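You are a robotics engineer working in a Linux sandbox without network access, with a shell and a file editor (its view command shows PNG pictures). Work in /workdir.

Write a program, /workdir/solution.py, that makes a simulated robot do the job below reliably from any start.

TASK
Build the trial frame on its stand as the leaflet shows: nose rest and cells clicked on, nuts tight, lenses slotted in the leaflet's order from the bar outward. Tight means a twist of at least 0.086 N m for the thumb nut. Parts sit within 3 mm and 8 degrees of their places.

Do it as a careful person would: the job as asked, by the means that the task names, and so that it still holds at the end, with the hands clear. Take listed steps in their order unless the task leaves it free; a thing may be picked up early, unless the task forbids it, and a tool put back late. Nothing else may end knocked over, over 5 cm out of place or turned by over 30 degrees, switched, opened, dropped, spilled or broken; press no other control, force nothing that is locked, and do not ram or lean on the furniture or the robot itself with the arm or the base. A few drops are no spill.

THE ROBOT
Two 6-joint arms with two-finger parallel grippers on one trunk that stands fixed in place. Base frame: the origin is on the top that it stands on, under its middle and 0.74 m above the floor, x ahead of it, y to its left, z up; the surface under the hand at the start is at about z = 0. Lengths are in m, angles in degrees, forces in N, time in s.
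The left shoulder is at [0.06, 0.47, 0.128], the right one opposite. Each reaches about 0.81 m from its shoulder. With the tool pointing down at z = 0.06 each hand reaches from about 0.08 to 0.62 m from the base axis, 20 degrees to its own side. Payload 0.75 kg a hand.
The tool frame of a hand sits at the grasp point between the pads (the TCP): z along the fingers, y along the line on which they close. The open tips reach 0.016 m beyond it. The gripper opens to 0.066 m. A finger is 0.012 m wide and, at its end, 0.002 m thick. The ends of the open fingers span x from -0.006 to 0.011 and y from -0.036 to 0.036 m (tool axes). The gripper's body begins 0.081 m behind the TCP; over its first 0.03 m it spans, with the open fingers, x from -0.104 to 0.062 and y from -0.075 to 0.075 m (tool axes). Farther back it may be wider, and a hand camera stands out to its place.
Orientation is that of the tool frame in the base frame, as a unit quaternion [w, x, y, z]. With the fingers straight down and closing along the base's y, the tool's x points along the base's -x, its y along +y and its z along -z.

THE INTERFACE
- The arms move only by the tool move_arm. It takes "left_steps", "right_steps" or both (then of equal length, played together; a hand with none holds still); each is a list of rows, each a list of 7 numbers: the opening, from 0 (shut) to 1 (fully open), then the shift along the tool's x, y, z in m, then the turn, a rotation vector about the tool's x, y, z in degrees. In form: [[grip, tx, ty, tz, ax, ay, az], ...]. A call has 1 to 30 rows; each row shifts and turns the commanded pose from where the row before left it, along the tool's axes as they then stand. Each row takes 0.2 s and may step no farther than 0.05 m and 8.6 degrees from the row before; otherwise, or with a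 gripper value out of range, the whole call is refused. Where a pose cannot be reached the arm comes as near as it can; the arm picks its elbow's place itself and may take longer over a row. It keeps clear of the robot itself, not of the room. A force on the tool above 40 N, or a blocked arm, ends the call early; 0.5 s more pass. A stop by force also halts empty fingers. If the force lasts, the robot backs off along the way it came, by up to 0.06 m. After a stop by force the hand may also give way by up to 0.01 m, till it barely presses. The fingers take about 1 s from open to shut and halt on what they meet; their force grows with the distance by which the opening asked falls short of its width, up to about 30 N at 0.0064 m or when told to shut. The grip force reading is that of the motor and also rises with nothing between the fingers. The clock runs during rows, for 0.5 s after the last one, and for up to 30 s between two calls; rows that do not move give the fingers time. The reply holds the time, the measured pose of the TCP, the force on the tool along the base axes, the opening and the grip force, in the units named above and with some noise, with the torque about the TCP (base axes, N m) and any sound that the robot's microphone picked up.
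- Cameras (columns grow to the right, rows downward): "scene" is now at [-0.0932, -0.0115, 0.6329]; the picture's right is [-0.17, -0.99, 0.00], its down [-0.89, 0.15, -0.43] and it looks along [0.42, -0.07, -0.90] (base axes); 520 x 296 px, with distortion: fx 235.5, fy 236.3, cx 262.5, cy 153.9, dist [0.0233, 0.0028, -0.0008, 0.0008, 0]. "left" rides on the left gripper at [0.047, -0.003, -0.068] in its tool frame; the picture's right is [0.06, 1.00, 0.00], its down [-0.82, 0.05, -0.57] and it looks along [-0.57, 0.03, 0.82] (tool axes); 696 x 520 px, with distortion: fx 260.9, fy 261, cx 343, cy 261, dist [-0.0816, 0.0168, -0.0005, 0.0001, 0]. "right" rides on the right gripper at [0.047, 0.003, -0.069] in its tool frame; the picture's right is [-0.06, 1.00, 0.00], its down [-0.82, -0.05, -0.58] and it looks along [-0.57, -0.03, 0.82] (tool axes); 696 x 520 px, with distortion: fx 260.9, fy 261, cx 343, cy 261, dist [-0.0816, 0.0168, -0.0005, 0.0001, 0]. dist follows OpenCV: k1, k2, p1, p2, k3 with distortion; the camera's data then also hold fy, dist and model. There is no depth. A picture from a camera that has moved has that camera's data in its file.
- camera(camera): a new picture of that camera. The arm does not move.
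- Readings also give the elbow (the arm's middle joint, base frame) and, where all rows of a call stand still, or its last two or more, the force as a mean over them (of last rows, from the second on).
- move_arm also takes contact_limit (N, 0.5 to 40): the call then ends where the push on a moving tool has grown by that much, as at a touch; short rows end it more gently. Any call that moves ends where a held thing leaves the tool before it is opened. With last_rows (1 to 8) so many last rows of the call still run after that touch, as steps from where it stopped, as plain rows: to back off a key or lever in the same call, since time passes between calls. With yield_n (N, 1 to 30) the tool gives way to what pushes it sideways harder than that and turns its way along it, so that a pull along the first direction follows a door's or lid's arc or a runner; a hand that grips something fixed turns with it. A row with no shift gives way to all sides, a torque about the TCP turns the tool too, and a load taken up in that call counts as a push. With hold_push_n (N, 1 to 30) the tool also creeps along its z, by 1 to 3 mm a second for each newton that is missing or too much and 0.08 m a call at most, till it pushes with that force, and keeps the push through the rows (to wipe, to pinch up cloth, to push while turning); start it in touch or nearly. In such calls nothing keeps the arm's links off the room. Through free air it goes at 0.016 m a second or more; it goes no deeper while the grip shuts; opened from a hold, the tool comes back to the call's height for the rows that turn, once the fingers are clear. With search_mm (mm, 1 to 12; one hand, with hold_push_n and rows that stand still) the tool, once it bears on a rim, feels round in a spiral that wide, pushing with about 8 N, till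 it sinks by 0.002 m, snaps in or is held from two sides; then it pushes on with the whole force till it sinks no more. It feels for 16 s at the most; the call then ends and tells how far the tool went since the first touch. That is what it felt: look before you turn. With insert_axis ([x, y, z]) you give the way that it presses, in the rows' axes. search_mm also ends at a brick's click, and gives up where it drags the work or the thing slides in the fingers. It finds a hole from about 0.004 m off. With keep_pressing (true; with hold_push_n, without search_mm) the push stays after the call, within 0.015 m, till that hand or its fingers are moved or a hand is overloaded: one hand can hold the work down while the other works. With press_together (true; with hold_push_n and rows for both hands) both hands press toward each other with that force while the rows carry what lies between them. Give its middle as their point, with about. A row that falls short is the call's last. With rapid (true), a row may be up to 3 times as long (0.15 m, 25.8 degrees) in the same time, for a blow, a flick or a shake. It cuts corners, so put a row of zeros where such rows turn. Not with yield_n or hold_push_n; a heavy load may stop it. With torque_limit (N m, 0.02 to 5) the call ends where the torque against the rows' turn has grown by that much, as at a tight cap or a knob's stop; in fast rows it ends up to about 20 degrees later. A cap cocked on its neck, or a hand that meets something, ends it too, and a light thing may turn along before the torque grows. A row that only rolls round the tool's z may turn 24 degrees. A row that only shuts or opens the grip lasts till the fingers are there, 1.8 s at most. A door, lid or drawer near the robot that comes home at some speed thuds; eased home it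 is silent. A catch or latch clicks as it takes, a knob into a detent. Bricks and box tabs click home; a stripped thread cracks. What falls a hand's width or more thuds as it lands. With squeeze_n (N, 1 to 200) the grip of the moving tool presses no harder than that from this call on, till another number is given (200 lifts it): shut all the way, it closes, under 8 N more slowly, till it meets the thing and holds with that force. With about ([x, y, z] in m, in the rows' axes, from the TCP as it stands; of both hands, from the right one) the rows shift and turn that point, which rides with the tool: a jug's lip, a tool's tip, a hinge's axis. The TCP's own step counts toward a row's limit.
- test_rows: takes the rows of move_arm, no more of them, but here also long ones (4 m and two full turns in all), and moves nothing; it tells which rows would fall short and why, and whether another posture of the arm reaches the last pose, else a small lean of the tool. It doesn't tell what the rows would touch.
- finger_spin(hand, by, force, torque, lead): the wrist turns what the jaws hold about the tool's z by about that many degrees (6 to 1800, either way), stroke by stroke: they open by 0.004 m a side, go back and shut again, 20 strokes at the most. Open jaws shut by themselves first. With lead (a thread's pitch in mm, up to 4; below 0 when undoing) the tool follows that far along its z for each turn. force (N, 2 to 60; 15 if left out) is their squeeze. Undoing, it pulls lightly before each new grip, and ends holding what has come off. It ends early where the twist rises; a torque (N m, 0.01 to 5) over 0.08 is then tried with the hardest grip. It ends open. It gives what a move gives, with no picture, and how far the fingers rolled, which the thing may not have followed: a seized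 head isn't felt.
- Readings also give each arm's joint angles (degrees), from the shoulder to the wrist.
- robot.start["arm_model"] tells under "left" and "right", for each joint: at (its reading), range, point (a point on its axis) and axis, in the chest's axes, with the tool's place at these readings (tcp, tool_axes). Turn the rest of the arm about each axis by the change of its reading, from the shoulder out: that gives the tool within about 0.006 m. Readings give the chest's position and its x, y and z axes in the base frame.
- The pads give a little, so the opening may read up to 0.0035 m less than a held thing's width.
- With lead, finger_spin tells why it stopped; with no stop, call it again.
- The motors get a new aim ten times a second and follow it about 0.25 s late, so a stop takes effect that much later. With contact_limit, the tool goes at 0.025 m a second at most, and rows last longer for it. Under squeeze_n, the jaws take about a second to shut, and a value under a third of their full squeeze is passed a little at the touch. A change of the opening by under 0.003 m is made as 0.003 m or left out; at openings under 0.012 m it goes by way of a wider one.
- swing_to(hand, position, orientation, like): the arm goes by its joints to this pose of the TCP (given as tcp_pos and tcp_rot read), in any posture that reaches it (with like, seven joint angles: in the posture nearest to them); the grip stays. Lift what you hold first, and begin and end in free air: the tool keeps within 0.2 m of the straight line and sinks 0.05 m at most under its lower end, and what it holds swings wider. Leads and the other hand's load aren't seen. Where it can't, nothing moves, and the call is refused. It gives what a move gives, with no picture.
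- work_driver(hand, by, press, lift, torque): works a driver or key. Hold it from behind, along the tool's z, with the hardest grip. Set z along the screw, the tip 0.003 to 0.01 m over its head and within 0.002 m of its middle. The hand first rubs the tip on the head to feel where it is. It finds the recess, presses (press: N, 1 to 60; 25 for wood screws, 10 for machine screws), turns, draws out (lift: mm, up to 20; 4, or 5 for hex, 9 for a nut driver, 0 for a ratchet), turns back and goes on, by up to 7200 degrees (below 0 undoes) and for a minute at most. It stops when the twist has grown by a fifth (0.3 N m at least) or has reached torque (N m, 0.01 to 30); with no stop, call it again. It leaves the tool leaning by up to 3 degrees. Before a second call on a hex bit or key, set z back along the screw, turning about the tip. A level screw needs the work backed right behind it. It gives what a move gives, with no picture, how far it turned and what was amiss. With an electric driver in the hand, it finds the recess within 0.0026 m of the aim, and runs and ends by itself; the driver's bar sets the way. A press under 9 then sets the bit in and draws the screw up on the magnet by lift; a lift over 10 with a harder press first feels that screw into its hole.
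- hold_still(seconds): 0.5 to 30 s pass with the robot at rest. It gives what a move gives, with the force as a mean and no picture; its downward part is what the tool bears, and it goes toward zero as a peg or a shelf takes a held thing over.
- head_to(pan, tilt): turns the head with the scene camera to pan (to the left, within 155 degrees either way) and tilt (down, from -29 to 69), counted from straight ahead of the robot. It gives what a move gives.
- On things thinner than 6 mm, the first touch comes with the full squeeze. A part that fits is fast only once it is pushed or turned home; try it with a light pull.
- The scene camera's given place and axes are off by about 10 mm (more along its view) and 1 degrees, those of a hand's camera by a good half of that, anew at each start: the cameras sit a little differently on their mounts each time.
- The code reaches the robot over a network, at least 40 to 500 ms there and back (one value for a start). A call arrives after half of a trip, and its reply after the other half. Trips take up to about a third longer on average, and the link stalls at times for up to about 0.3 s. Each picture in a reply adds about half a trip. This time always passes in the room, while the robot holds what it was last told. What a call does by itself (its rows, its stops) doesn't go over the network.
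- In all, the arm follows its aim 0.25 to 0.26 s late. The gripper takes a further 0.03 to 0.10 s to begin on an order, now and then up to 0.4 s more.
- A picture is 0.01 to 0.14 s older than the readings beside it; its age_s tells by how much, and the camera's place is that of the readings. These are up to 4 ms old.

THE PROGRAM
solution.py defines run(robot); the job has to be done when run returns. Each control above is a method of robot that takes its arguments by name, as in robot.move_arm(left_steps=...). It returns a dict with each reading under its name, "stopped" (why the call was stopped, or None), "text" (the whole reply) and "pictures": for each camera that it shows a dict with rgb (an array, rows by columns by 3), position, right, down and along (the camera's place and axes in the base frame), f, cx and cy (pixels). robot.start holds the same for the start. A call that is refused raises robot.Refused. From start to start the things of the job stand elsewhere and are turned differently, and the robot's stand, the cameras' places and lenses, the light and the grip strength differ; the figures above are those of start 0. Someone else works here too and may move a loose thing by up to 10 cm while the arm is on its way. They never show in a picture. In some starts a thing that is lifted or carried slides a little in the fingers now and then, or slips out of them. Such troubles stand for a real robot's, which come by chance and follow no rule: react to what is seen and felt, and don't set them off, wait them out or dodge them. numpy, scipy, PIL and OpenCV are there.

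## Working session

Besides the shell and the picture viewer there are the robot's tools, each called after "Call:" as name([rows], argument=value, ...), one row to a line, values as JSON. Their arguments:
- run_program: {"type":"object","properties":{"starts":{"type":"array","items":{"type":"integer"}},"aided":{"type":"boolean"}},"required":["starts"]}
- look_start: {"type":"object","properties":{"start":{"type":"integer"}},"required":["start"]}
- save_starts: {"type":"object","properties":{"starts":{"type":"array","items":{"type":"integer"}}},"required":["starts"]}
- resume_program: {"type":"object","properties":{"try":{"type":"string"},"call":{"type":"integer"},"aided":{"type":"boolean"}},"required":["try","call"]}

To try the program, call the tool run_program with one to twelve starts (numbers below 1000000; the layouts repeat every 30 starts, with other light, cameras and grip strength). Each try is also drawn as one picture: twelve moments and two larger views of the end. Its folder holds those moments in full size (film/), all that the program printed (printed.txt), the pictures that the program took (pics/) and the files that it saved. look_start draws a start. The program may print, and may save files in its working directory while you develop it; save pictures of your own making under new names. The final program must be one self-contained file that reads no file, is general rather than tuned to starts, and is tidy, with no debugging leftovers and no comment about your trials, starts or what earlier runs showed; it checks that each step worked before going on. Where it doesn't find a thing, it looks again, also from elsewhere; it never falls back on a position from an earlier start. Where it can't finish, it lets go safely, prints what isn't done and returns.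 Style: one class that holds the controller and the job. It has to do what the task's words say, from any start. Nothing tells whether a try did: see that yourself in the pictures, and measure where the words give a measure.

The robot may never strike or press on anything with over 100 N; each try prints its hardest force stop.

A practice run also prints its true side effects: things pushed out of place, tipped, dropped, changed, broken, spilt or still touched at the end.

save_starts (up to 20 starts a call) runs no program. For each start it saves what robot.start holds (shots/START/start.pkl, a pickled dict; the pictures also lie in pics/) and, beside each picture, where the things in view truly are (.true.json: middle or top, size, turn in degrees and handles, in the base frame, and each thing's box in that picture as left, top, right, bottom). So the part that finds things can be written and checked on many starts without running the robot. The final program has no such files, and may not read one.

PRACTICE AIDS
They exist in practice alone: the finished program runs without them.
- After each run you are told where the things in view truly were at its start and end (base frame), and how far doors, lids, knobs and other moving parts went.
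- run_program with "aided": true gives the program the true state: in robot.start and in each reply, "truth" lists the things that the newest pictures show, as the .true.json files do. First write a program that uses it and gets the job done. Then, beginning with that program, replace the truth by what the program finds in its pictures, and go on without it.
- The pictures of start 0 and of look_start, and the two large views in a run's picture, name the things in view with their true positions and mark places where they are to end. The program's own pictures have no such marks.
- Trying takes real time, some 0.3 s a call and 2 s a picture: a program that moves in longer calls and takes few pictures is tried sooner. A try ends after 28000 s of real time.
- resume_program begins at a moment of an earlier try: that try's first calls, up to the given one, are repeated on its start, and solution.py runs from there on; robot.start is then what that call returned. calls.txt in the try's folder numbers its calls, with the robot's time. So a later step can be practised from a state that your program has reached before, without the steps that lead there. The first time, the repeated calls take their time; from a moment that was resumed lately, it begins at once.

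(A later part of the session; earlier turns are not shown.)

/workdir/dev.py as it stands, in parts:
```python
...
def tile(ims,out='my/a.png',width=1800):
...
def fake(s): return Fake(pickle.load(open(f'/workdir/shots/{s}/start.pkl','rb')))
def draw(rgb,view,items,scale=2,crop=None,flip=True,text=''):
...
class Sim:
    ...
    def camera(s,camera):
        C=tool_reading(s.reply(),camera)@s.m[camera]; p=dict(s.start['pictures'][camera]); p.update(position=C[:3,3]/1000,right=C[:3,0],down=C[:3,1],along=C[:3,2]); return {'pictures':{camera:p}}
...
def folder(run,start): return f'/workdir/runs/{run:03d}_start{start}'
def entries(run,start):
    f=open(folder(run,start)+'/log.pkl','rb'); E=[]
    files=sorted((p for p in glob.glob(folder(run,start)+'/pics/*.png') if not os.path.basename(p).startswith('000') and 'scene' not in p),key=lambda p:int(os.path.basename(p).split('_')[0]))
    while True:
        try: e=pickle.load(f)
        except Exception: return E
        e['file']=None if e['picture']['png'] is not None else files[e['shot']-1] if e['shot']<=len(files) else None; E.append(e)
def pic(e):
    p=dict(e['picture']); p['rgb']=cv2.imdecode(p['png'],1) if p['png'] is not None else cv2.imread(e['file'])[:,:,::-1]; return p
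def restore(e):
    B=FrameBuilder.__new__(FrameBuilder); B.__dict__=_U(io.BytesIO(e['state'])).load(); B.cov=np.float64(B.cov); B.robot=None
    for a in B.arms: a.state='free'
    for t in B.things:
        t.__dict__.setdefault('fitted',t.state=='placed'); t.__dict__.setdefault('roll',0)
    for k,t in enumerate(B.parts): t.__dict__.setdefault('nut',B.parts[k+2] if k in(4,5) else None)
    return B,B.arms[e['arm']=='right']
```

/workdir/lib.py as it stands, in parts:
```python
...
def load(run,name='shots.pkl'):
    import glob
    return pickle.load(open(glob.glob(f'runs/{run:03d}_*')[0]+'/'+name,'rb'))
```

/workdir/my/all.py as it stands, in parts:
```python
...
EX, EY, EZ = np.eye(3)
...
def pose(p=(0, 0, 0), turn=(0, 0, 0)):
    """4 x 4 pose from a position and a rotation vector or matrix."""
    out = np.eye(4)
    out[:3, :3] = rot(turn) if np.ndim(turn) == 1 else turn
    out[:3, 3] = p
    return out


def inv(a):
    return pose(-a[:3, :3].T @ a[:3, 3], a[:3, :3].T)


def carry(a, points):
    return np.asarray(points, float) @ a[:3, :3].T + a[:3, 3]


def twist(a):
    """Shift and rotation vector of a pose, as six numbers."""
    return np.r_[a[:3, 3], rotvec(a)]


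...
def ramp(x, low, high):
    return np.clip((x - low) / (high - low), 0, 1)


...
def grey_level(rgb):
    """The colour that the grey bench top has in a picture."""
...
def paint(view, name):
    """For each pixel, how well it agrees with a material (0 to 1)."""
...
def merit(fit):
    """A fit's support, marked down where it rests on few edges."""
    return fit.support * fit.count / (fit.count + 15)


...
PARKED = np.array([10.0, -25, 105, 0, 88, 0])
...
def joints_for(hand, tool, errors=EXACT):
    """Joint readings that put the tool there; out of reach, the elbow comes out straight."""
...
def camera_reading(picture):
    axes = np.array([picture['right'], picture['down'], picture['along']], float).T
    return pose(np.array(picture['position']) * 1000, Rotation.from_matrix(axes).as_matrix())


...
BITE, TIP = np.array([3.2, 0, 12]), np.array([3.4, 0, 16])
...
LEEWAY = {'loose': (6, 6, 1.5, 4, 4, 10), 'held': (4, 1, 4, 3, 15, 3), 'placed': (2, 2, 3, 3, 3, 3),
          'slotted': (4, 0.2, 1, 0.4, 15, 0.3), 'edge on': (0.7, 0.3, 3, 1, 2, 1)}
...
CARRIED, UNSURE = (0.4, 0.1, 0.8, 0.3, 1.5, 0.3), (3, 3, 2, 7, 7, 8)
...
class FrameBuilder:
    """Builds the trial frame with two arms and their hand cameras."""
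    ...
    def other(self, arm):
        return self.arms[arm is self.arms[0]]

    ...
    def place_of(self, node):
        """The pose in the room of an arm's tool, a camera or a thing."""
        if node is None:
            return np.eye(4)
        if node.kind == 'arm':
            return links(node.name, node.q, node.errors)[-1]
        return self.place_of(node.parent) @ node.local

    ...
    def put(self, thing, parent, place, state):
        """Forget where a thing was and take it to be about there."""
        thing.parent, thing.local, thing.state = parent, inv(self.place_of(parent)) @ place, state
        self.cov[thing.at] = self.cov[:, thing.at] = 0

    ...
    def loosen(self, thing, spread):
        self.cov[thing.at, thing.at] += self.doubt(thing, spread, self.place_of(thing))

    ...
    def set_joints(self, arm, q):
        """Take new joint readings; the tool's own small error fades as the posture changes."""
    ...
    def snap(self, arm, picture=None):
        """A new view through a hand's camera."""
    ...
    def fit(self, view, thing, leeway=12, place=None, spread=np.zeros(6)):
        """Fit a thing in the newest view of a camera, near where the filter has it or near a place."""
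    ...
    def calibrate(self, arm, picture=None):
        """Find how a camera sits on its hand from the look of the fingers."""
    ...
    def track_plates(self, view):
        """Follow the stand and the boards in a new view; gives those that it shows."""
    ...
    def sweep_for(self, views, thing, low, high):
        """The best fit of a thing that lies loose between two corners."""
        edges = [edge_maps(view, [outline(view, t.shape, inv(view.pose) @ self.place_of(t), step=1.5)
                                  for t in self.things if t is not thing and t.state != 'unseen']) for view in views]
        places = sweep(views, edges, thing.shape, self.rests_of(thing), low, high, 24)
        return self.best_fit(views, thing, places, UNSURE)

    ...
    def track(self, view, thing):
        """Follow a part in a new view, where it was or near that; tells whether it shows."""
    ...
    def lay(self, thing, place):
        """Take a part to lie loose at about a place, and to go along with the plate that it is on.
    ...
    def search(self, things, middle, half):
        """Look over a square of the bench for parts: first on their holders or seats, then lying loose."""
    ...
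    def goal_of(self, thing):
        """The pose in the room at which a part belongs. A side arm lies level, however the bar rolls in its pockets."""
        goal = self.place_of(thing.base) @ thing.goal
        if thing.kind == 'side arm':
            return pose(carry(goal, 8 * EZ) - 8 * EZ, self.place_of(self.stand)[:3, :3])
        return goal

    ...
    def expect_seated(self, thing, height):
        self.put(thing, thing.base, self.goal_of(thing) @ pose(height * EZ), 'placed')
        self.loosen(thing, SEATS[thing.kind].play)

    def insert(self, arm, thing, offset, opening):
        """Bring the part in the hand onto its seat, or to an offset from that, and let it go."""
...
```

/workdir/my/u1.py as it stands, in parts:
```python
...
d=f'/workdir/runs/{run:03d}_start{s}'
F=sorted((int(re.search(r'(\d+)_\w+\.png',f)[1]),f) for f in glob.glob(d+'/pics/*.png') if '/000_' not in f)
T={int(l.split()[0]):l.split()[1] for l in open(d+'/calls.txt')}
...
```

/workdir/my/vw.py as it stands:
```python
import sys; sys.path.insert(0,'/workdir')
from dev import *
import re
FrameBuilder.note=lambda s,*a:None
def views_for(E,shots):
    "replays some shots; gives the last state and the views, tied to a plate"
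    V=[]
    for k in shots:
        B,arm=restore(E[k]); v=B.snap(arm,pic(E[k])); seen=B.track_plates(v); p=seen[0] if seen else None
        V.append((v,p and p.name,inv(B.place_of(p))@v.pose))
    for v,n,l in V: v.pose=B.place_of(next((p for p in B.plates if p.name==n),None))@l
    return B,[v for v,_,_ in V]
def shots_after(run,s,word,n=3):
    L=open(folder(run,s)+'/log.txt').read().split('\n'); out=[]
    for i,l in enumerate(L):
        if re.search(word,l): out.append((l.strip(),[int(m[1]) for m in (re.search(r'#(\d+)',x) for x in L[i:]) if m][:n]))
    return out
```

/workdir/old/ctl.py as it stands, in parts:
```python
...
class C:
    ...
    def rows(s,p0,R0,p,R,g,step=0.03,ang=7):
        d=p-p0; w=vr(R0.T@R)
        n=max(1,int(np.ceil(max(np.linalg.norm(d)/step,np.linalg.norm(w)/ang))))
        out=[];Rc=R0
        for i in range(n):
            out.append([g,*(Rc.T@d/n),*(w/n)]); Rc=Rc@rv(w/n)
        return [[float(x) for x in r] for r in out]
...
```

View /workdir/my/a.png

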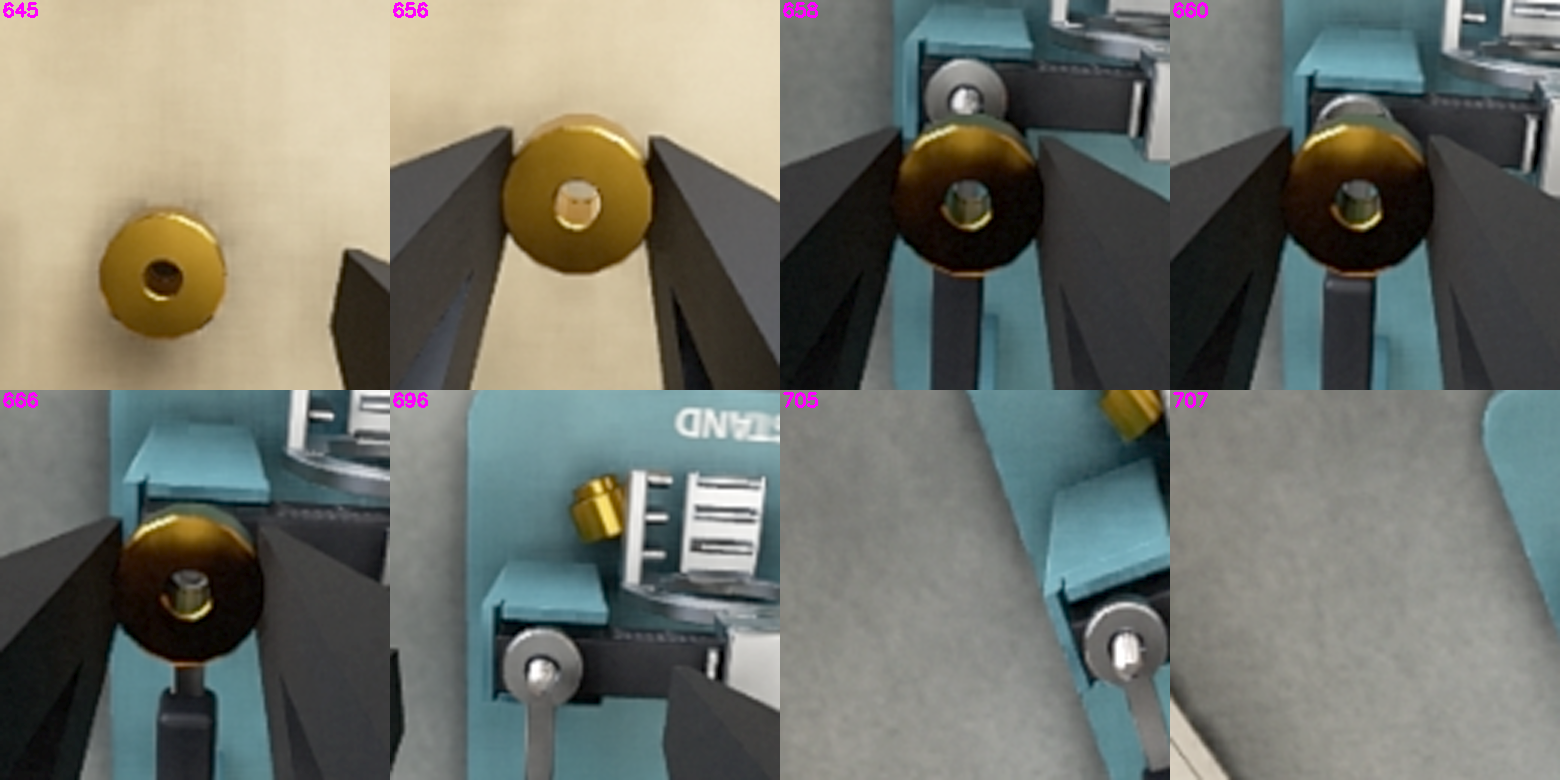

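```bash
cd /workdir && cat > my/u2.py <<'E'
# the last three pictures of several unlogged tries
import sys,glob,re,cv2,numpy as np
run=int(sys.argv[1]); rows=[]
for s in sys.argv[2:]:
    F=sorted((int(re.search(r'(\d+)_\w+\.png',f)[1]),f) for f in glob.glob(f'/workdir/runs/{run:03d}_start{s}/pics/*.png'))[-3:]
    for k,f in F:
        im=cv2.imread(f); h,w=im.shape[:2]; im=cv2.resize(im[int(h*.03):int(h*.5),int(w*.31):int(w*.67)],(260,255),interpolation=cv2.INTER_CUBIC)
        cv2.putText(im,s,(2,14),0,0.5,(255,0,255),2); rows.append(im)
while len(rows)%6: rows.append(rows[0]*0)
cv2.imwrite('/workdir/my/a.png',np.vstack([np.hstack(rows[i:i+6]) for i in range(0,len(rows),6)]))
E
python my/u2.py 40 301 309 302 303 304 305 306 307 308 310 311; cat runs/040_start30[1-9]/printed.txt runs/040_start31*/printed.txt | wc -c
```

```text
0
```

View /workdir/my/a.png

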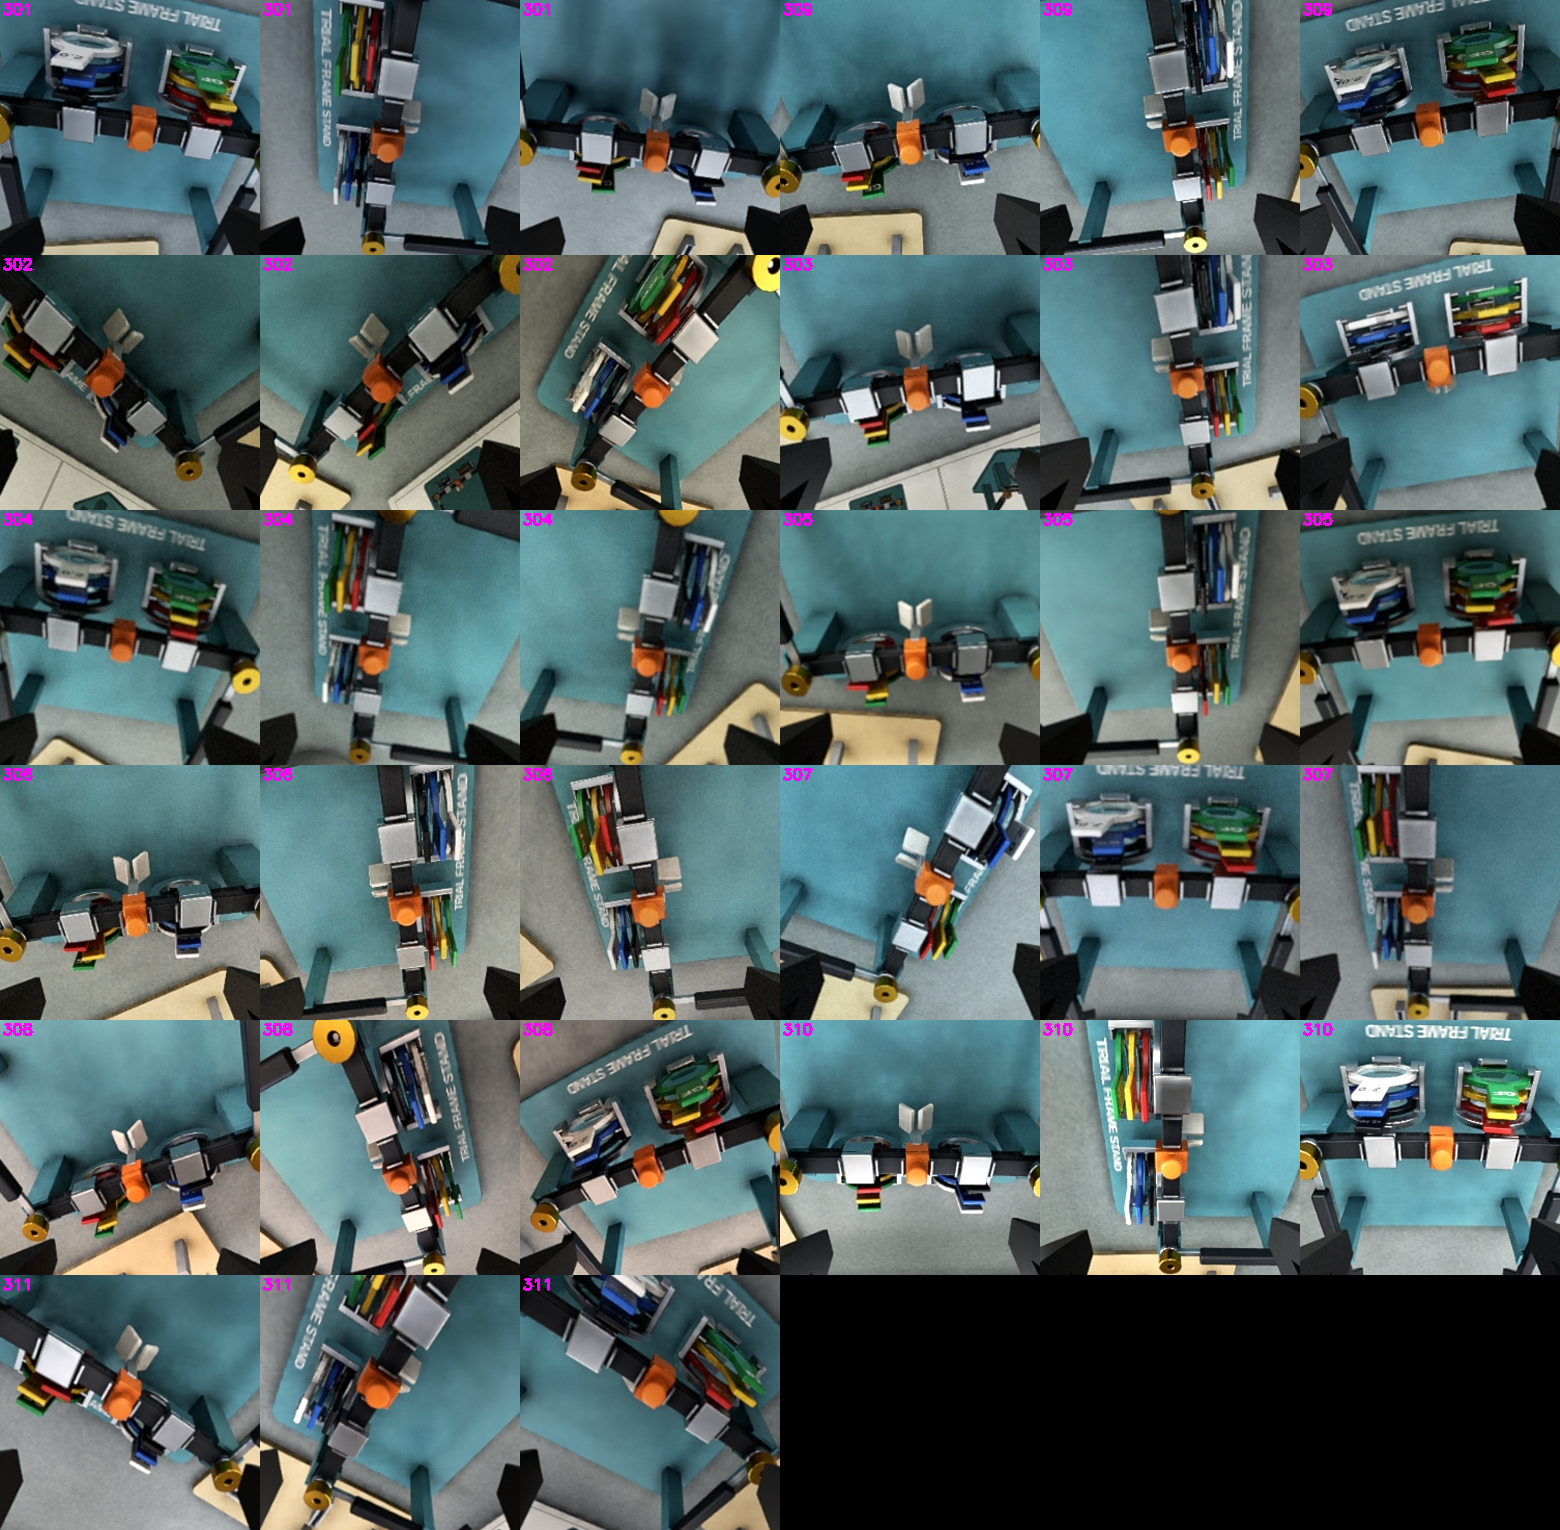

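```bash
cd /workdir && cat > solution.py <<'E'
import pickle
def run(robot):
    r=robot.camera(camera='left')
    pickle.dump((dict(robot.start),dict(r)),open('probe.pkl','wb'))
E
```

```text
(no output)
```

Call:
resume_program(try="040_start300", call=642, aided=true)

```text
start 300: the program ran to its end; ended at 917 s after 1 calls; force stops 0; side effects: trial nut1 is still touched; picture: runs/041_start300/film.png
truly, at the start (base frame, m): trial frame stand middle [0.295, 0.013, 0.041], turned 15.0 degrees; bridge bar middle [0.382, -0.227, 0.032], turned -91.0 degrees; side arm middle [0.325, 0.34, 0.033], turned -88.0 degrees; side arm middle [0.326, 0.302, 0.033], turned -88.0 degrees; minus sphere lens middle [0.312, -0.224, 0.038], turned -91.0 degrees; plus sphere lens middle [0.253, -0.16, 0.038], turned -91.0 degrees; minus cylinder lens middle [0.25, -0.284, 0.038], turned -91.0 degrees; plus cylinder lens middle [0.313, -0.162, 0.038], turned -91.0 degrees; filter lens middle [0.252, -0.222, 0.038], turned -91.0 degrees; prism lens middle [0.31, -0.286, 0.038], turned -91.0 degrees; nose rest middle [0.23, 0.168, 0.012], turned 170.0 degrees; lens cell middle [0.397, 0.207, 0.042], turned -88.0 degrees; thumb nut middle [0.24, 0.238, 0.014], turned -47.0 degrees; lens cell middle [0.304, 0.175, 0.028], turned -19.0 degrees; thumb nut middle [0.386, 0.257, 0.014], turned -19.0 degrees; trial lens board middle [0.32, -0.226, 0.012], turned -91.0 degrees
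truly, at the end (base frame, m): trial frame stand middle [0.295, 0.013, 0.041], turned 15.0 degrees; bridge bar middle [0.304, -0.016, 0.076], turned 16.0 degrees; side arm middle [0.354, 0.064, 0.067], turned 16.0 degrees; side arm middle [0.219, 0.027, 0.067], turned 16.0 degrees; plus sphere lens middle [0.253, -0.16, 0.038], turned -91.0 degrees; nose rest middle [0.302, -0.01, 0.062], turned 15.0 degrees; lens cell middle [0.276, -0.036, 0.048], turned 16.0 degrees; thumb nut middle [0.236, -0.035, 0.086], turned 39.0 degrees; lens cell middle [0.338, -0.018, 0.048], turned 16.0 degrees; thumb nut middle [0.373, -0.004, 0.089], turned -27.0 degrees; trial frame leaflet middle [0.588, 0.086, 0.133], turned -80.0 degrees; trial lens board middle [0.32, -0.226, 0.012], turned -91.0 degrees; frame parts board middle [0.329, 0.26, 0.035], turned -88.0 degrees
```

Call:
resume_program(try="040_start300", call=626, aided=true)

```text
start 300: the program ran to its end; ended at 902 s after 1 calls; force stops 0; side effects: trial nut1 is still touched; picture: runs/042_start300/film.png
truly, at the start (base frame, m): trial frame stand middle [0.295, 0.013, 0.041], turned 15.0 degrees; bridge bar middle [0.382, -0.227, 0.032], turned -91.0 degrees; side arm middle [0.325, 0.34, 0.033], turned -88.0 degrees; side arm middle [0.326, 0.302, 0.033], turned -88.0 degrees; minus sphere lens middle [0.312, -0.224, 0.038], turned -91.0 degrees; plus sphere lens middle [0.253, -0.16, 0.038], turned -91.0 degrees; minus cylinder lens middle [0.25, -0.284, 0.038], turned -91.0 degrees; plus cylinder lens middle [0.313, -0.162, 0.038], turned -91.0 degrees; filter lens middle [0.252, -0.222, 0.038], turned -91.0 degrees; prism lens middle [0.31, -0.286, 0.038], turned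 -91.0 degrees; nose rest middle [0.23, 0.168, 0.012], turned 170.0 degrees; lens cell middle [0.397, 0.207, 0.042], turned -88.0 degrees; thumb nut middle [0.24, 0.238, 0.014], turned -47.0 degrees; lens cell middle [0.304, 0.175, 0.028], turned -19.0 degrees; thumb nut middle [0.386, 0.257, 0.014], turned -19.0 degrees; trial lens board middle [0.32, -0.226, 0.012], turned -91.0 degrees
truly, at the end (base frame, m): trial frame stand middle [0.295, 0.013, 0.041], turned 15.0 degrees; bridge bar middle [0.304, -0.016, 0.075], turned 16.0 degrees; side arm middle [0.354, 0.064, 0.067], turned 16.0 degrees; side arm middle [0.219, 0.027, 0.067], turned 16.0 degrees; plus sphere lens middle [0.253, -0.16, 0.038], turned -91.0 degrees; nose rest middle [0.302, -0.011, 0.062], turned 15.0 degrees; lens cell middle [0.276, -0.036, 0.048], turned 15.0 degrees; thumb nut middle [0.236, -0.035, 0.086], turned 39.0 degrees; lens cell middle [0.338, -0.019, 0.048], turned 15.0 degrees; thumb nut middle [0.372, -0.003, 0.093], turned -27.0 degrees; trial frame leaflet middle [0.588, 0.086, 0.133], turned -80.0 degrees; trial lens board middle [0.32, -0.226, 0.012], turned -91.0 degrees; frame parts board middle [0.329, 0.26, 0.035], turned -88.0 degrees
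```

```bash
cd /workdir && cp old/solution_run40.py solution.py && python - <<'E'
import pickle,numpy as np,cv2,math
t=[]
for r in (42,41):
    st,rp=pickle.load(open(f'runs/0{r}_start300/probe.pkl','rb'))
    T=rp['truth']; S=next(x for x in T if 'stand' in x['name']); a=math.radians(S.get('yaw',S.get('turn',0)))
    R=np.array([[math.cos(a),math.sin(a),0],[-math.sin(a),math.cos(a),0],[0,0,1]])
    for x in T:
        if any(w in x['name'] for w in('nut','bar','side','stand')): print(r,x['name'],(R@(np.array(x['centre'])-np.r_[S['centre'][:2],0])*1000).round(1),{k:v for k,v in x.items() if k in('yaw','turn','tilt')})
    print({k:st[k] for k in st if k.startswith('left')})
    im=np.uint8(rp['pictures']['left']['rgb'])[...,::-1]; x,y=330,235
    im=cv2.resize(im[y-80:y+80,x-80:x+80],(560,560),interpolation=cv2.INTER_CUBIC); t.append(np.uint8(255*(im/255)**0.7))
cv2.imwrite('my/a.png',np.hstack(t))
E
```

```text
42 trial frame stand [ 0.  0. 41.] {'yaw': 15.0, 'tilt': 0}
42 bridge bar [  1.2 -30.3  75. ] {'yaw': 16.0, 'tilt': 0}
42 side arm [70.2 34.  67. ] {'yaw': 16.0, 'tilt': 0}
42 side arm [-69.8  33.2  67. ] {'yaw': 16.0, 'tilt': 0}
42 thumb nut [-69.4 -31.1  86. ] {'yaw': 39.0, 'tilt': 0}
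42 thumb nut [ 70.2 -35.4  93. ] {'yaw': -27.0, 'tilt': 4}
{'left_tcp_pos': [0.3711, 0.0041, 0.1028], 'left_tcp_rot': [0.044, 0.781, -0.618, 0.08], 'left_ft_force': [5.4, -9.8, 7.8], 'left_torque': [0.14, 0.05, -0.02], 'left_opening': 0.0148, 'left_grip_force': 26.2, 'left_joint angles': [55.5, 36.6, 0.0, 60.0, 2.2, 73.2, 158.2], 'left_elbow': [0.188, 0.2831, 0.3332], "left joints allow a turn about the tool's z of": [330.0, -10.0]}
41 trial frame stand [ 0.  0. 41.] {'yaw': 15.0, 'tilt': 0}
41 bridge bar [  1.2 -30.3  75. ] {'yaw': 16.0, 'tilt': 0}
41 side arm [70.2 34.  67. ] {'yaw': 16.0, 'tilt': 0}
41 side arm [-69.8  33.2  67. ] {'yaw': 16.0, 'tilt': 0}
41 thumb nut [-69.4 -31.1  86. ] {'yaw': 39.0, 'tilt': 0}
41 thumb nut [ 70.9 -36.6  89. ] {'yaw': -27.0, 'tilt': 4}
{'left_tcp_pos': [0.3723, 0.0025, 0.0996], 'left_tcp_rot': [0.044, 0.781, -0.619, 0.073], 'left_ft_force': [5.8, -9.4, 5.2], 'left_torque': [0.16, 0.09, -0.03], 'left_opening': 0.0148, 'left_grip_force': 26.2, 'left_joint angles': [55.4, 37.8, 0.0, 58.3, 2.4, 74.3, 158.2], 'left_elbow': [0.191, 0.2801, 0.3292], "left joints allow a turn about the tool's z of": [330.0, -10.0]}
```

View /workdir/my/a.png

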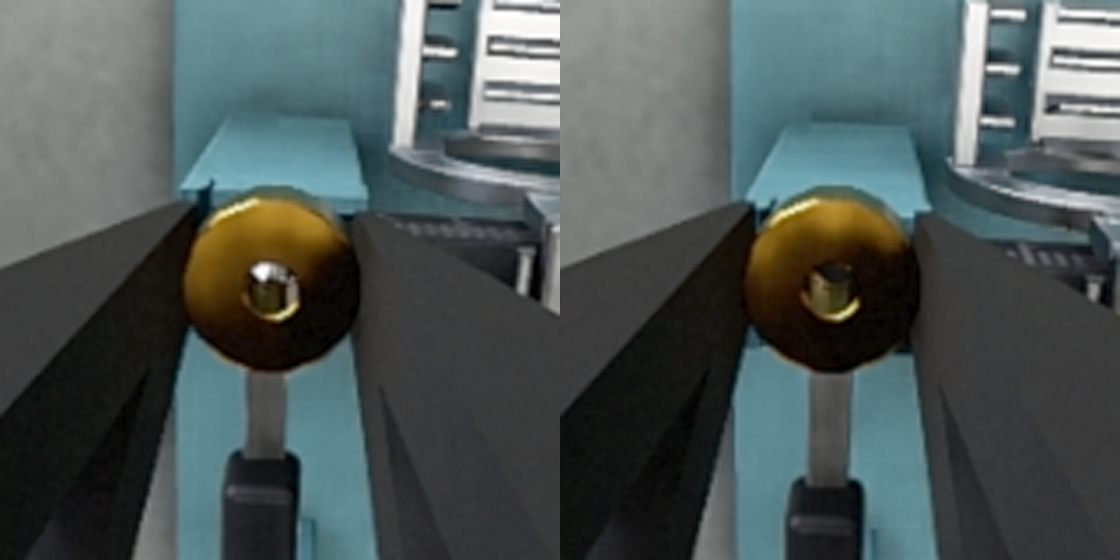

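```bash
cd /workdir && sed -n 1,200p dev.py | grep -n "^def \|^class " ; sed -n '/^def draw/,/^def /p' dev.py | head -20; cat v.py
```

```text
6:def tile(ims,out='my/a.png',width=1800):
16:def start_truth(s):
21:class Fake:
24:def fake(s): return Fake(pickle.load(open(f'/workdir/shots/{s}/start.pkl','rb')))
25:def draw(rgb,view,items,scale=2,crop=None,flip=True,text=''):
39:class Sim:
62:class _U(pickle.Unpickler):
65:def folder(run,start): return f'/workdir/runs/{run:03d}_start{start}'
66:def entries(run,start):
73:def pic(e):
75:def restore(e):
def draw(rgb,view,items,scale=2,crop=None,flip=True,text=''):
    "items: (shape, place in room[, others]) or fit lines"
    im=cv2.resize(np.uint8(rgb)[:,:,::-1],None,fx=scale,fy=scale,interpolation=cv2.INTER_CUBIC); P=[]
    for it in items:
        o=outline(view,it[0],inv(view.pose)@it[1],it[2] if len(it)>2 else (),2.5); P.append(o.pixel)
        if not len(o.pixel): continue
        off,w=find_edges(view,o,3); g=borne_out(off,w,np.zeros(len(off)),1.0)
        for p,gg in zip(o.pixel,g): cv2.circle(im,tuple(np.round(((p+0.5)*scale-0.5)*4).astype(int)),3,(0,255,0) if gg>0.3 else (0,0,255),-1,cv2.LINE_AA,2)
    if crop is not None and len(np.vstack(P)):
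        P=np.vstack(P if crop>0 else P[-1:]); lo=np.maximum(0,(P.min(0)-abs(crop))*scale).astype(int); hi=((P.max(0)+abs(crop))*scale).astype(int); im=im[lo[1]:hi[1],lo[0]:hi[0]]
    im=np.ascontiguousarray(im[::-1,::-1] if flip else im)
    if text: cv2.putText(im,text,(3,14),0,0.5,(255,0,255),1,cv2.LINE_AA)
    return im
STARTS=list(range(30))+[46,76,106,136,166,196,226,256]
class Sim:
    "kinematic stand-in for the robot: rows are followed exactly"
    class Refused(Exception): pass
    def __init__(s,n):
        s.start=fake(n).start; s.T={h:tool_reading(s.start,h) for h in SIDE}; s.op={h:66. for h in SIDE}; s.t=0; s.q={h:joints_for(h,s.T[h]) for h in SIDE}
        s.m={h:inv(s.T[h])@camera_reading(s.start['pictures'][h]) for h in SIDE}
# v.py run start shots... : pictures with the models after replaying the look; prints the truth of things on the stand
exec(open('dev.py').read())
run,s=int(sys.argv[1]),int(sys.argv[2]); E={e['shot']:e for e in entries(run,s)}; ims=[]
TN={'bridge bar':'bar','lens cell':'cell','thumb nut':'nut','nose rest':'nose rest','side arm':'side arm','minus sphere lens':'red lens','plus sphere lens':'black lens','minus cylinder lens':'yellow lens','plus cylinder lens':'blue lens','filter lens':'green lens','prism lens':'white lens'}
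Z=float(os.environ.get('Z',1.3)); box_=[int(x) for x in os.environ.get('BOX','150,20,550,330').split(',')]
for a in sys.argv[3:]:
    e=E[int(a.rstrip('r'))]; B,arm=restore(e); p=pic(e); v=B.snap(arm,p)
    if a[-1]!='r':
        B.track_plates(v)
        for t in B.parts:
            if t.state in('held','placed'): B.track(v,t)
    items=[] if a[-1]=='r' else [(t.shape,B.place_of(t),B.sight(v,t,B.place_of(t))[1]) for t in B.things if t.state!='unseen' and B.in_view(v,t)>0 and (t in B.parts or os.environ.get('P'))]
    im=draw(p['rgb'],v,items,Z,flip=False); x0,y0,x1,y1=[int(k*Z) for k in box_]; im=np.ascontiguousarray(im[y0:y1,x0:x1][::-1,::-1]); cv2.putText(im,a,(3,14),0,0.5,(255,0,255),1); ims.append(im)
    T=e['truth'] or []; S=[t for t in T if t['name']=='trial frame stand']
    if S and os.environ.get('T','1')=='1':
        S=turn_z(S[0]['yaw'],np.array(S[0]['centre'])*(1000,1000,0)); o=[]
        for t in T:
            if t['name'] in TN:
                c=carry(inv(S),np.array(t['centre'])*1000)
                if abs(c[0])<100 and abs(c[1])<90: o.append(f"{TN[t['name']]} {(c-SHAPES[TN[t['name']]].middle-(0,-30,76)).round().astype(int)} y{wrap(t['yaw']-yaw_of(S)):.0f} t{t['tilt']}")
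        print(a,'; '.join(o))
tile(ims,width=int(os.environ.get('WIDTH',1600)))
```

```bash
cd /workdir && cat > my/un.py <<'E'
# rebuilding a filter state from the pictures of an unlogged try
import sys; sys.path.insert(0,'/workdir')
from dev import *
import glob,json
FrameBuilder.note=lambda s,*a:None
def upic(run,s,k,hand=None):
    f=glob.glob(f'{folder(run,s)}/pics/{k:03d}_{hand or "*"}.png')[0]; p=json.load(open(f[:-3]+'json')); p['rgb']=cv2.imread(f)[...,::-1]; return f.split('_')[-1][:-4],p
def begin(run,s):
    R=fake(s%30); R.start=dict(R.start); R.start['pictures']=dict(R.start['pictures']); B=FrameBuilder(R)
    for a in B.arms:
        p=upic(run,s,0,a.name)[1]; a.white=grey_level(p['rgb']); a.opening=65.9
        a.q=joints_for(a.name,camera_reading(p)@inv(a.mount)); B.calibrate(a,p); a.q=PARKED.copy()
    return B
def show(B,run,s,k,opening=65.9,plates=True):
    h,p=upic(run,s,k); a=B.arms[h=='right']; B.other(a).q=PARKED.copy(); a.opening=opening
    B.set_joints(a,joints_for(h,camera_reading(p)@inv(a.mount))); v=B.snap(a,p); v.rgb=p['rgb']
    v.seen=B.track_plates(v) if plates else []; return v
def numbers(run,s): return sorted(int(f.split('/')[-1].split('_')[0]) for f in glob.glob(f'{folder(run,s)}/pics/*.png') if '/000_' not in f)
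E
cat > my/q75.py <<'E'
from un import *
B=begin(40,300)
for k in numbers(40,300)[:10]: show(B,40,300,k)
for p in B.parts[:7]: B.expect_seated(p,0); p.done=True
for k in (637,639,641,643): v=show(B,40,300,k)
nut=B.parts[7]; v=show(B,40,300,645,40); a=v.arm
f=B.sweep_for([v],nut,np.array([350.,220]),np.array([420.,290])); B.lay(nut,f.place); B.track(v,nut); print(merit(f),B.place_of(nut)[:3,3])
v=show(B,40,300,656,14.8)
best=max((B.fit(v,nut,20,pose(carry(B.place_of(a),BITE+(dx,0,dz))-8.5*EZ),(2,1,2,1,1,1)) for dx in(-3,0,3) for dz in(-3,0,3)),key=merit)
B.put(nut,a,best.prior,'held'); a.load=nut; B.loosen(nut,(2,0.4,2,1,3,1.5)); print(B.track(v,nut),merit(best),twist(nut.local))
pickle.dump((nut.local,),open('/workdir/my/nl.pkl','wb'))
ims=[draw(v.rgb,v,[(nut.shape,B.place_of(nut))],4,crop=12,flip=False)]
for k in 658,660,666:
    if k==658: B.loosen(nut,CARRIED)
    v=show(B,40,300,k,14.8); near=B.fit(v,nut); far=B.fit(v,nut,20,spread=LEEWAY['held'])
    T=B.place_of(a); print(k,'near',round(merit(near),2),near.count,carry(inv(T)@near.place,nut.shape.middle).round(1),'far',round(merit(far),2),far.count,carry(inv(T)@far.place,nut.shape.middle).round(1))
    ims+=[draw(v.rgb,v,[(nut.shape,f.place)],4,crop=12,flip=False) for f in (near,far)]
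    print(B.track(v,nut),B.track(v,B.parts[0]),carry(nut.local,nut.shape.middle).round(1),twist(inv(B.goal_of(nut))@B.place_of(nut)).round(1))
tile(ims,out='/workdir/my/a.png')
E
cd my && python q75.py
```

```text
0.6855926635320013 [384.97 252.16  10.29]
True 0.5890016729117359 [   1.26    0.16   19.48 -142.18   94.43  -19.74]
658 near 0.17 60 [ 1.4  0.  15.5] far 0.25 63 [ 0.2 -0.  17.6]
True True [ 0.5  0.  16.9] [ -2.    2.1  38.1   5.6   1.4 -22.6]
660 near 0.28 63 [ 0.1  0.1 17.6] far 0.31 64 [ 0.1  0.1 17.6]
True True [ 0.3  0.1 17.2] [ -1.6  -2.4  32.5   6.6   1.4 -22.8]
666 near 0.23 63 [ 0.2 -0.  17.5] far 0.26 64 [ 0.1 -0.  17.6]
True True [ 0.3  0.  17.3] [  0.1  -2.3  16.8   7.5   1.9 -22.8]
```

View /workdir/my/a.png

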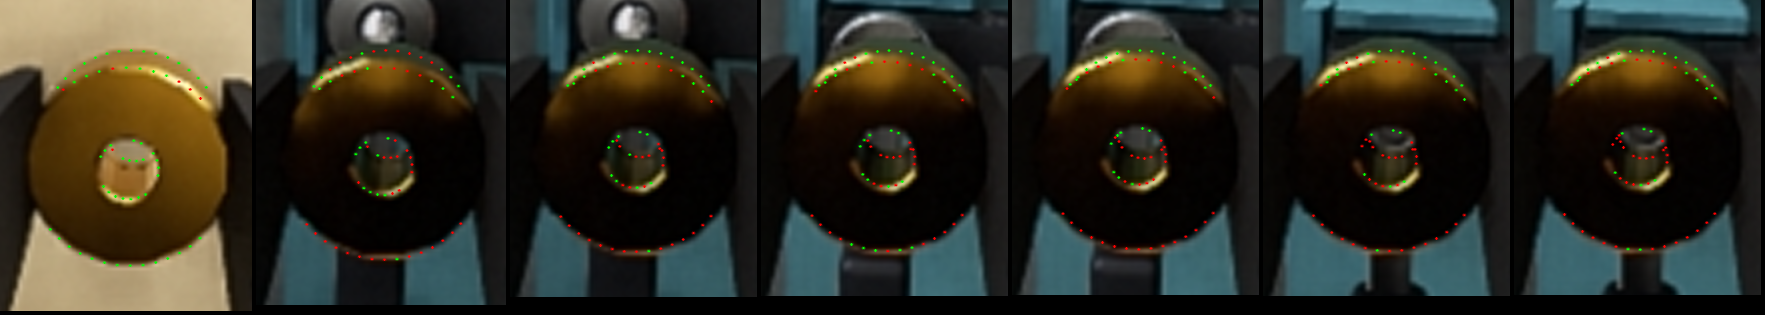

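```bash
cd /workdir && ls runs | cut -c1-3 | sort | uniq -c | tr '\n' ' '; du -sh runs; df -h . | tail -1; cat > my/q76.py <<'E'
# held nut: fits with the present brass map and with one that allows for dark mirror images
from vw import *
import dev
def dark_ok(v,w,hi,lo):
    v.paints.pop('brass',None); v.paints['brass']=np.maximum(paint(v,'brass'),np.float32(w*ramp(v.grey,hi,lo)))
out=[]
for d in sys.argv[2:]:
    run,s=map(int,d.split('_start'))
    for e in entries(run,s):
        if not e['file']: continue
        if not any(w in e['where'] for w in('pick','insert','hand_over','see_seat','approach','lay_down')): continue
        B,arm=restore(e); nut=arm.load
        if not nut or nut.kind!='nut': continue
        v=B.snap(arm,pic(e)); B.track_plates(v); T=B.place_of(arm); row=dict(run=run,s=s,shot=e['shot'],where=e['where'][-4:],name=nut.name,prior=carry(nut.local,nut.shape.middle),up=(inv(v.pose)@B.place_of(nut))[:3,2])
        for key,args in ('old',None),('d40',(0.8,40,20)),('d70',(0.8,70,35)):
            if args: dark_ok(v,*args)
            row[key]=[(merit(f),carry(inv(T)@f.place,nut.shape.middle),f.count) for f in (B.fit(v,nut),B.fit(v,nut,20,spread=LEEWAY['held']))]
        out.append(row)
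pickle.dump(out,open(sys.argv[1],'wb'))
E
cd my; (timeout 560 python q76.py n37.pkl $(ls ../runs | grep ^037) & timeout 560 python q76.py n35.pkl $(ls ../runs | grep ^035); wait); ls -la n3*.pkl
```

```text
      1 003       1 004       1 005       1 007       1 008       1 009       4 010       2 011       1 012       3 013       1 014       1 015       7 016      12 017       3 018      12 019      12 020       1 021      12 022       1 023       1 024      12 025       1 026       1 027       1 028       1 029      12 030       1 031       1 032       1 033       1 034      12 035      12 036      12 037       1 038       1 039      12 040       1 041       1 042 14G	runs
/dev/vda        252G   16G   66G  20% /
-rw-r--r-- 1 agent agent 72937 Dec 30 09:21 n35.pkl
-rw-r--r-- 1 agent agent 72286 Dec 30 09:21 n37.pkl
```

```bash
cd /workdir/my; (timeout 560 python q76.py n30.pkl $(ls ../runs | grep ^030) & timeout 560 python q76.py n25.pkl $(ls ../runs | grep ^025); wait); cat > q77.py <<'E'
import pickle,numpy as np,itertools
np.set_printoptions(precision=2,suppress=True,linewidth=200)
R=[r for f in (25,30,35,37) for r in pickle.load(open(f'n{f}.pkl','rb'))]
print(len(R))
for key in 'old','d40','d70':
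    near=np.array([r[key][0][0] for r in R]); far=np.array([r[key][1][0] for r in R]); d=np.array([np.linalg.norm(r[key][1][1]-r['prior']) for r in R])
    print(key,'near pct',np.percentile(near,(1,5,10,25,50)),'far',np.percentile(far,(1,5,10,25,50)),'far-near>.08:',np.sum(far-near>.08),'far moves>2:',np.sum(d>2))
for r in R:
    if r['where'][-2:]==['pick','see']: continue
    if any(r[k][1][0]-r[k][0][0]>0.06 for k in('old','d40','d70')) or r['old'][0][0]<0.25:
        print(r['run'],r['s'],r['shot'],r['where'][-2],' | '.join(f"{r[k][0][0]:.2f} {r[k][1][0]:.2f} {(r[k][1][1]-r['prior']).round(1)}" for k in('old','d40','d70')))
E
python q77.py
```

```text
463
old near pct [0.22 0.29 0.33 0.41 0.49] far [0.26 0.32 0.36 0.42 0.51] far-near>.08: 10 far moves>2: 69
d40 near pct [0.28 0.33 0.37 0.43 0.51] far [0.3  0.36 0.4  0.45 0.53] far-near>.08: 12 far moves>2: 56
d70 near pct [0.3  0.37 0.41 0.47 0.55] far [0.31 0.41 0.43 0.49 0.56] far-near>.08: 8 far moves>2: 48
25 67 96 approach 0.30 0.36 [-2.   0.2  2. ] | 0.33 0.40 [-1.2  0.3  1.2] | 0.35 0.42 [ 0.4  0.1 -0.7]
25 67 97 approach 0.29 0.38 [-1.5  0.5  1.4] | 0.30 0.40 [-1.5  0.5  1.4] | 0.34 0.35 [-0.2  0.4 -0.2]
25 70 71 see_seat 0.55 0.62 [-2.5  0.1  3.9] | 0.55 0.62 [-2.5  0.1  3.9] | 0.55 0.62 [-2.5  0.1  3.9]
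25 70 74 approach 0.54 0.62 [-1.2 -0.   1.8] | 0.54 0.62 [-1.2 -0.   1.8] | 0.54 0.62 [-1.2 -0.   1.8]
25 71 103 see_seat 0.26 0.34 [-1.7  0.3  2.2] | 0.35 0.45 [-1.6  0.2  1.9] | 0.37 0.46 [-1.4  0.1  1.7]
25 74 111 lay_down 0.48 0.55 [-0.3  0.1  0.5] | 0.52 0.59 [-0.4  0.1  0.7] | 0.53 0.60 [-0.3  0.1  0.6]
25 74 117 approach 0.45 0.53 [-0.8 -0.   2.4] | 0.49 0.50 [ 0.2 -0.  -0.4] | 0.54 0.54 [ 0.3 -0.  -0.5]
25 75 103 see_seat 0.39 0.45 [-0.4 -0.   0.4] | 0.41 0.43 [-0.5 -0.   0.5] | 0.44 0.47 [-0.1 -0.1  0. ]
25 75 104 approach 0.37 0.43 [-1.6  0.4  2. ] | 0.38 0.45 [-1.5  0.4  1.9] | 0.42 0.46 [-1.5  0.3  1.8]
25 75 105 approach 0.39 0.45 [-1.3  0.3  1.6] | 0.39 0.46 [-1.3  0.3  1.6] | 0.43 0.48 [-0.8  0.1  0.8]
30 61 127 hand_over 0.21 0.25 [-2.5  0.1  3.6] | 0.21 0.25 [-3.   0.5  4.5] | 0.21 0.27 [-2.9  0.5  4.3]
30 62 70 see_seat 0.33 0.39 [-0.2 -0.   1.5] | 0.49 0.55 [-0.2 -0.   1.6] | 0.52 0.59 [-0.2 -0.   1.5]
30 62 71 approach 0.31 0.39 [-0.4  0.   1.2] | 0.49 0.56 [-0.4 -0.   1.1] | 0.50 0.58 [-0.3 -0.   1. ]
30 66 85 hand_over 0.29 0.36 [-4.7  0.4  6.5] | 0.33 0.40 [-4.4  0.4  6.2] | 0.34 0.41 [-4.5  0.4  6.4]
30 66 113 see_seat 0.33 0.41 [-2.3  0.4  4. ] | 0.34 0.42 [-2.1  0.4  3.9] | 0.37 0.45 [-1.8  0.4  3.4]
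30 66 114 approach 0.32 0.41 [-2.8  0.3  3.9] | 0.35 0.41 [-2.6  0.3  3.7] | 0.39 0.39 [-0.5  0.2  1. ]
30 85 76 see_seat 0.39 0.52 [-1.1  0.1  0.9] | 0.39 0.52 [-1.1  0.1  0.9] | 0.41 0.50 [-1.   0.1  0.9]
30 86 109 see_seat 0.45 0.51 [-1.4  0.3  1.5] | 0.46 0.51 [-1.4  0.3  1.5] | 0.51 0.50 [ 0.2  0.1 -0.6]
30 86 110 approach 0.42 0.49 [-1.7  0.3  2.3] | 0.44 0.48 [-1.6  0.3  2.3] | 0.50 0.50 [ 0.  0. -0.]
30 88 217 approach 0.23 0.22 [-0.   0.1  0. ] | 0.23 0.22 [-0.   0.1  0. ] | 0.27 0.26 [-0.   0.1  0. ]
30 89 74 approach 0.40 0.47 [ 0.1 -0.1 -0.1] | 0.40 0.47 [ 0.1 -0.1 -0.1] | 0.47 0.51 [ 0.1 -0.1 -0.1]
35 103 125 hand_over 0.29 0.36 [-3.6 -0.5  5.1] | 0.33 0.41 [-3.1 -0.4  4.4] | 0.35 0.43 [-3.  -0.4  4.3]
35 103 141 approach 0.50 0.55 [ 0.7  0.1 -1.1] | 0.51 0.56 [ 0.6  0.1 -1.1] | 0.53 0.59 [ 0.7  0.1 -1.2]
35 77 130 see_seat 0.22 0.22 [-0.8  0.   1.5] | 0.29 0.30 [-0.8  0.   1.4] | 0.44 0.46 [-0.7  0.   1.3]
35 77 131 approach 0.25 0.25 [-0.5 -0.   1. ] | 0.33 0.35 [-0.5 -0.   1. ] | 0.44 0.44 [-0.4 -0.   0.9]
35 80 124 see_seat 0.44 0.54 [-2.3  0.   6.1] | 0.46 0.55 [-2.3  0.   6.1] | 0.46 0.56 [-2.3  0.   6.1]
35 80 125 approach 0.14 0.33 [2.9 2.8 0.3] | 0.14 0.34 [2.9 2.8 0.1] | 0.14 0.35 [2.7 2.7 0.5]
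35 84 88 approach 0.39 0.45 [-0.3  0.1  0.5] | 0.43 0.49 [-0.3  0.1  0.5] | 0.49 0.55 [-0.2  0.1  0.4]
35 84 106 see_seat 0.23 0.31 [-0.8 -0.   0.2] | 0.29 0.38 [-0.8  0.1  0. ] | 0.31 0.41 [-0.8  0.   0.2]
35 84 107 approach 0.21 0.35 [-1.  -0.   1.4] | 0.28 0.40 [-1.   0.   1.5] | 0.33 0.41 [-0.8 -0.   1.2]
37 101 112 see_seat 0.29 0.41 [-1.2  0.5  1.9] | 0.37 0.48 [-1.1  0.4  1.6] | 0.40 0.51 [-1.   0.4  1.6]
37 104 94 approach 0.52 0.59 [-1.5  0.1  2.5] | 0.53 0.61 [-1.5  0.   2.5] | 0.56 0.63 [-1.5  0.   2.5]
37 104 95 approach 0.42 0.49 [-0.8  0.1  2.7] | 0.42 0.49 [-0.8  0.1  2.7] | 0.41 0.51 [-0.8  0.1  2.5]
37 104 115 lay_down 0.43 0.49 [-1.   0.   1.9] | 0.47 0.55 [-1.2  0.   2.3] | 0.50 0.56 [-1.2  0.   2.3]
37 105 113 approach 0.49 0.57 [-0.5  0.1  0.7] | 0.49 0.57 [-0.5  0.1  0.7] | 0.51 0.58 [-0.5  0.1  0.7]
37 107 131 approach 0.43 0.49 [-0.2  0.   0.4] | 0.48 0.54 [-0.2  0.   0.4] | 0.51 0.59 [-0.2  0.1  0.4]
37 114 89 see_seat 0.22 0.29 [-0.4 -0.2  0.4] | 0.33 0.39 [-0.6 -0.1  1. ] | 0.40 0.41 [-0.6 -0.2  1.2]
37 114 90 approach 0.26 0.32 [-0.7 -0.   1.4] | 0.37 0.42 [-0.7 -0.   1.4] | 0.38 0.44 [-0.6 -0.   1.3]
```

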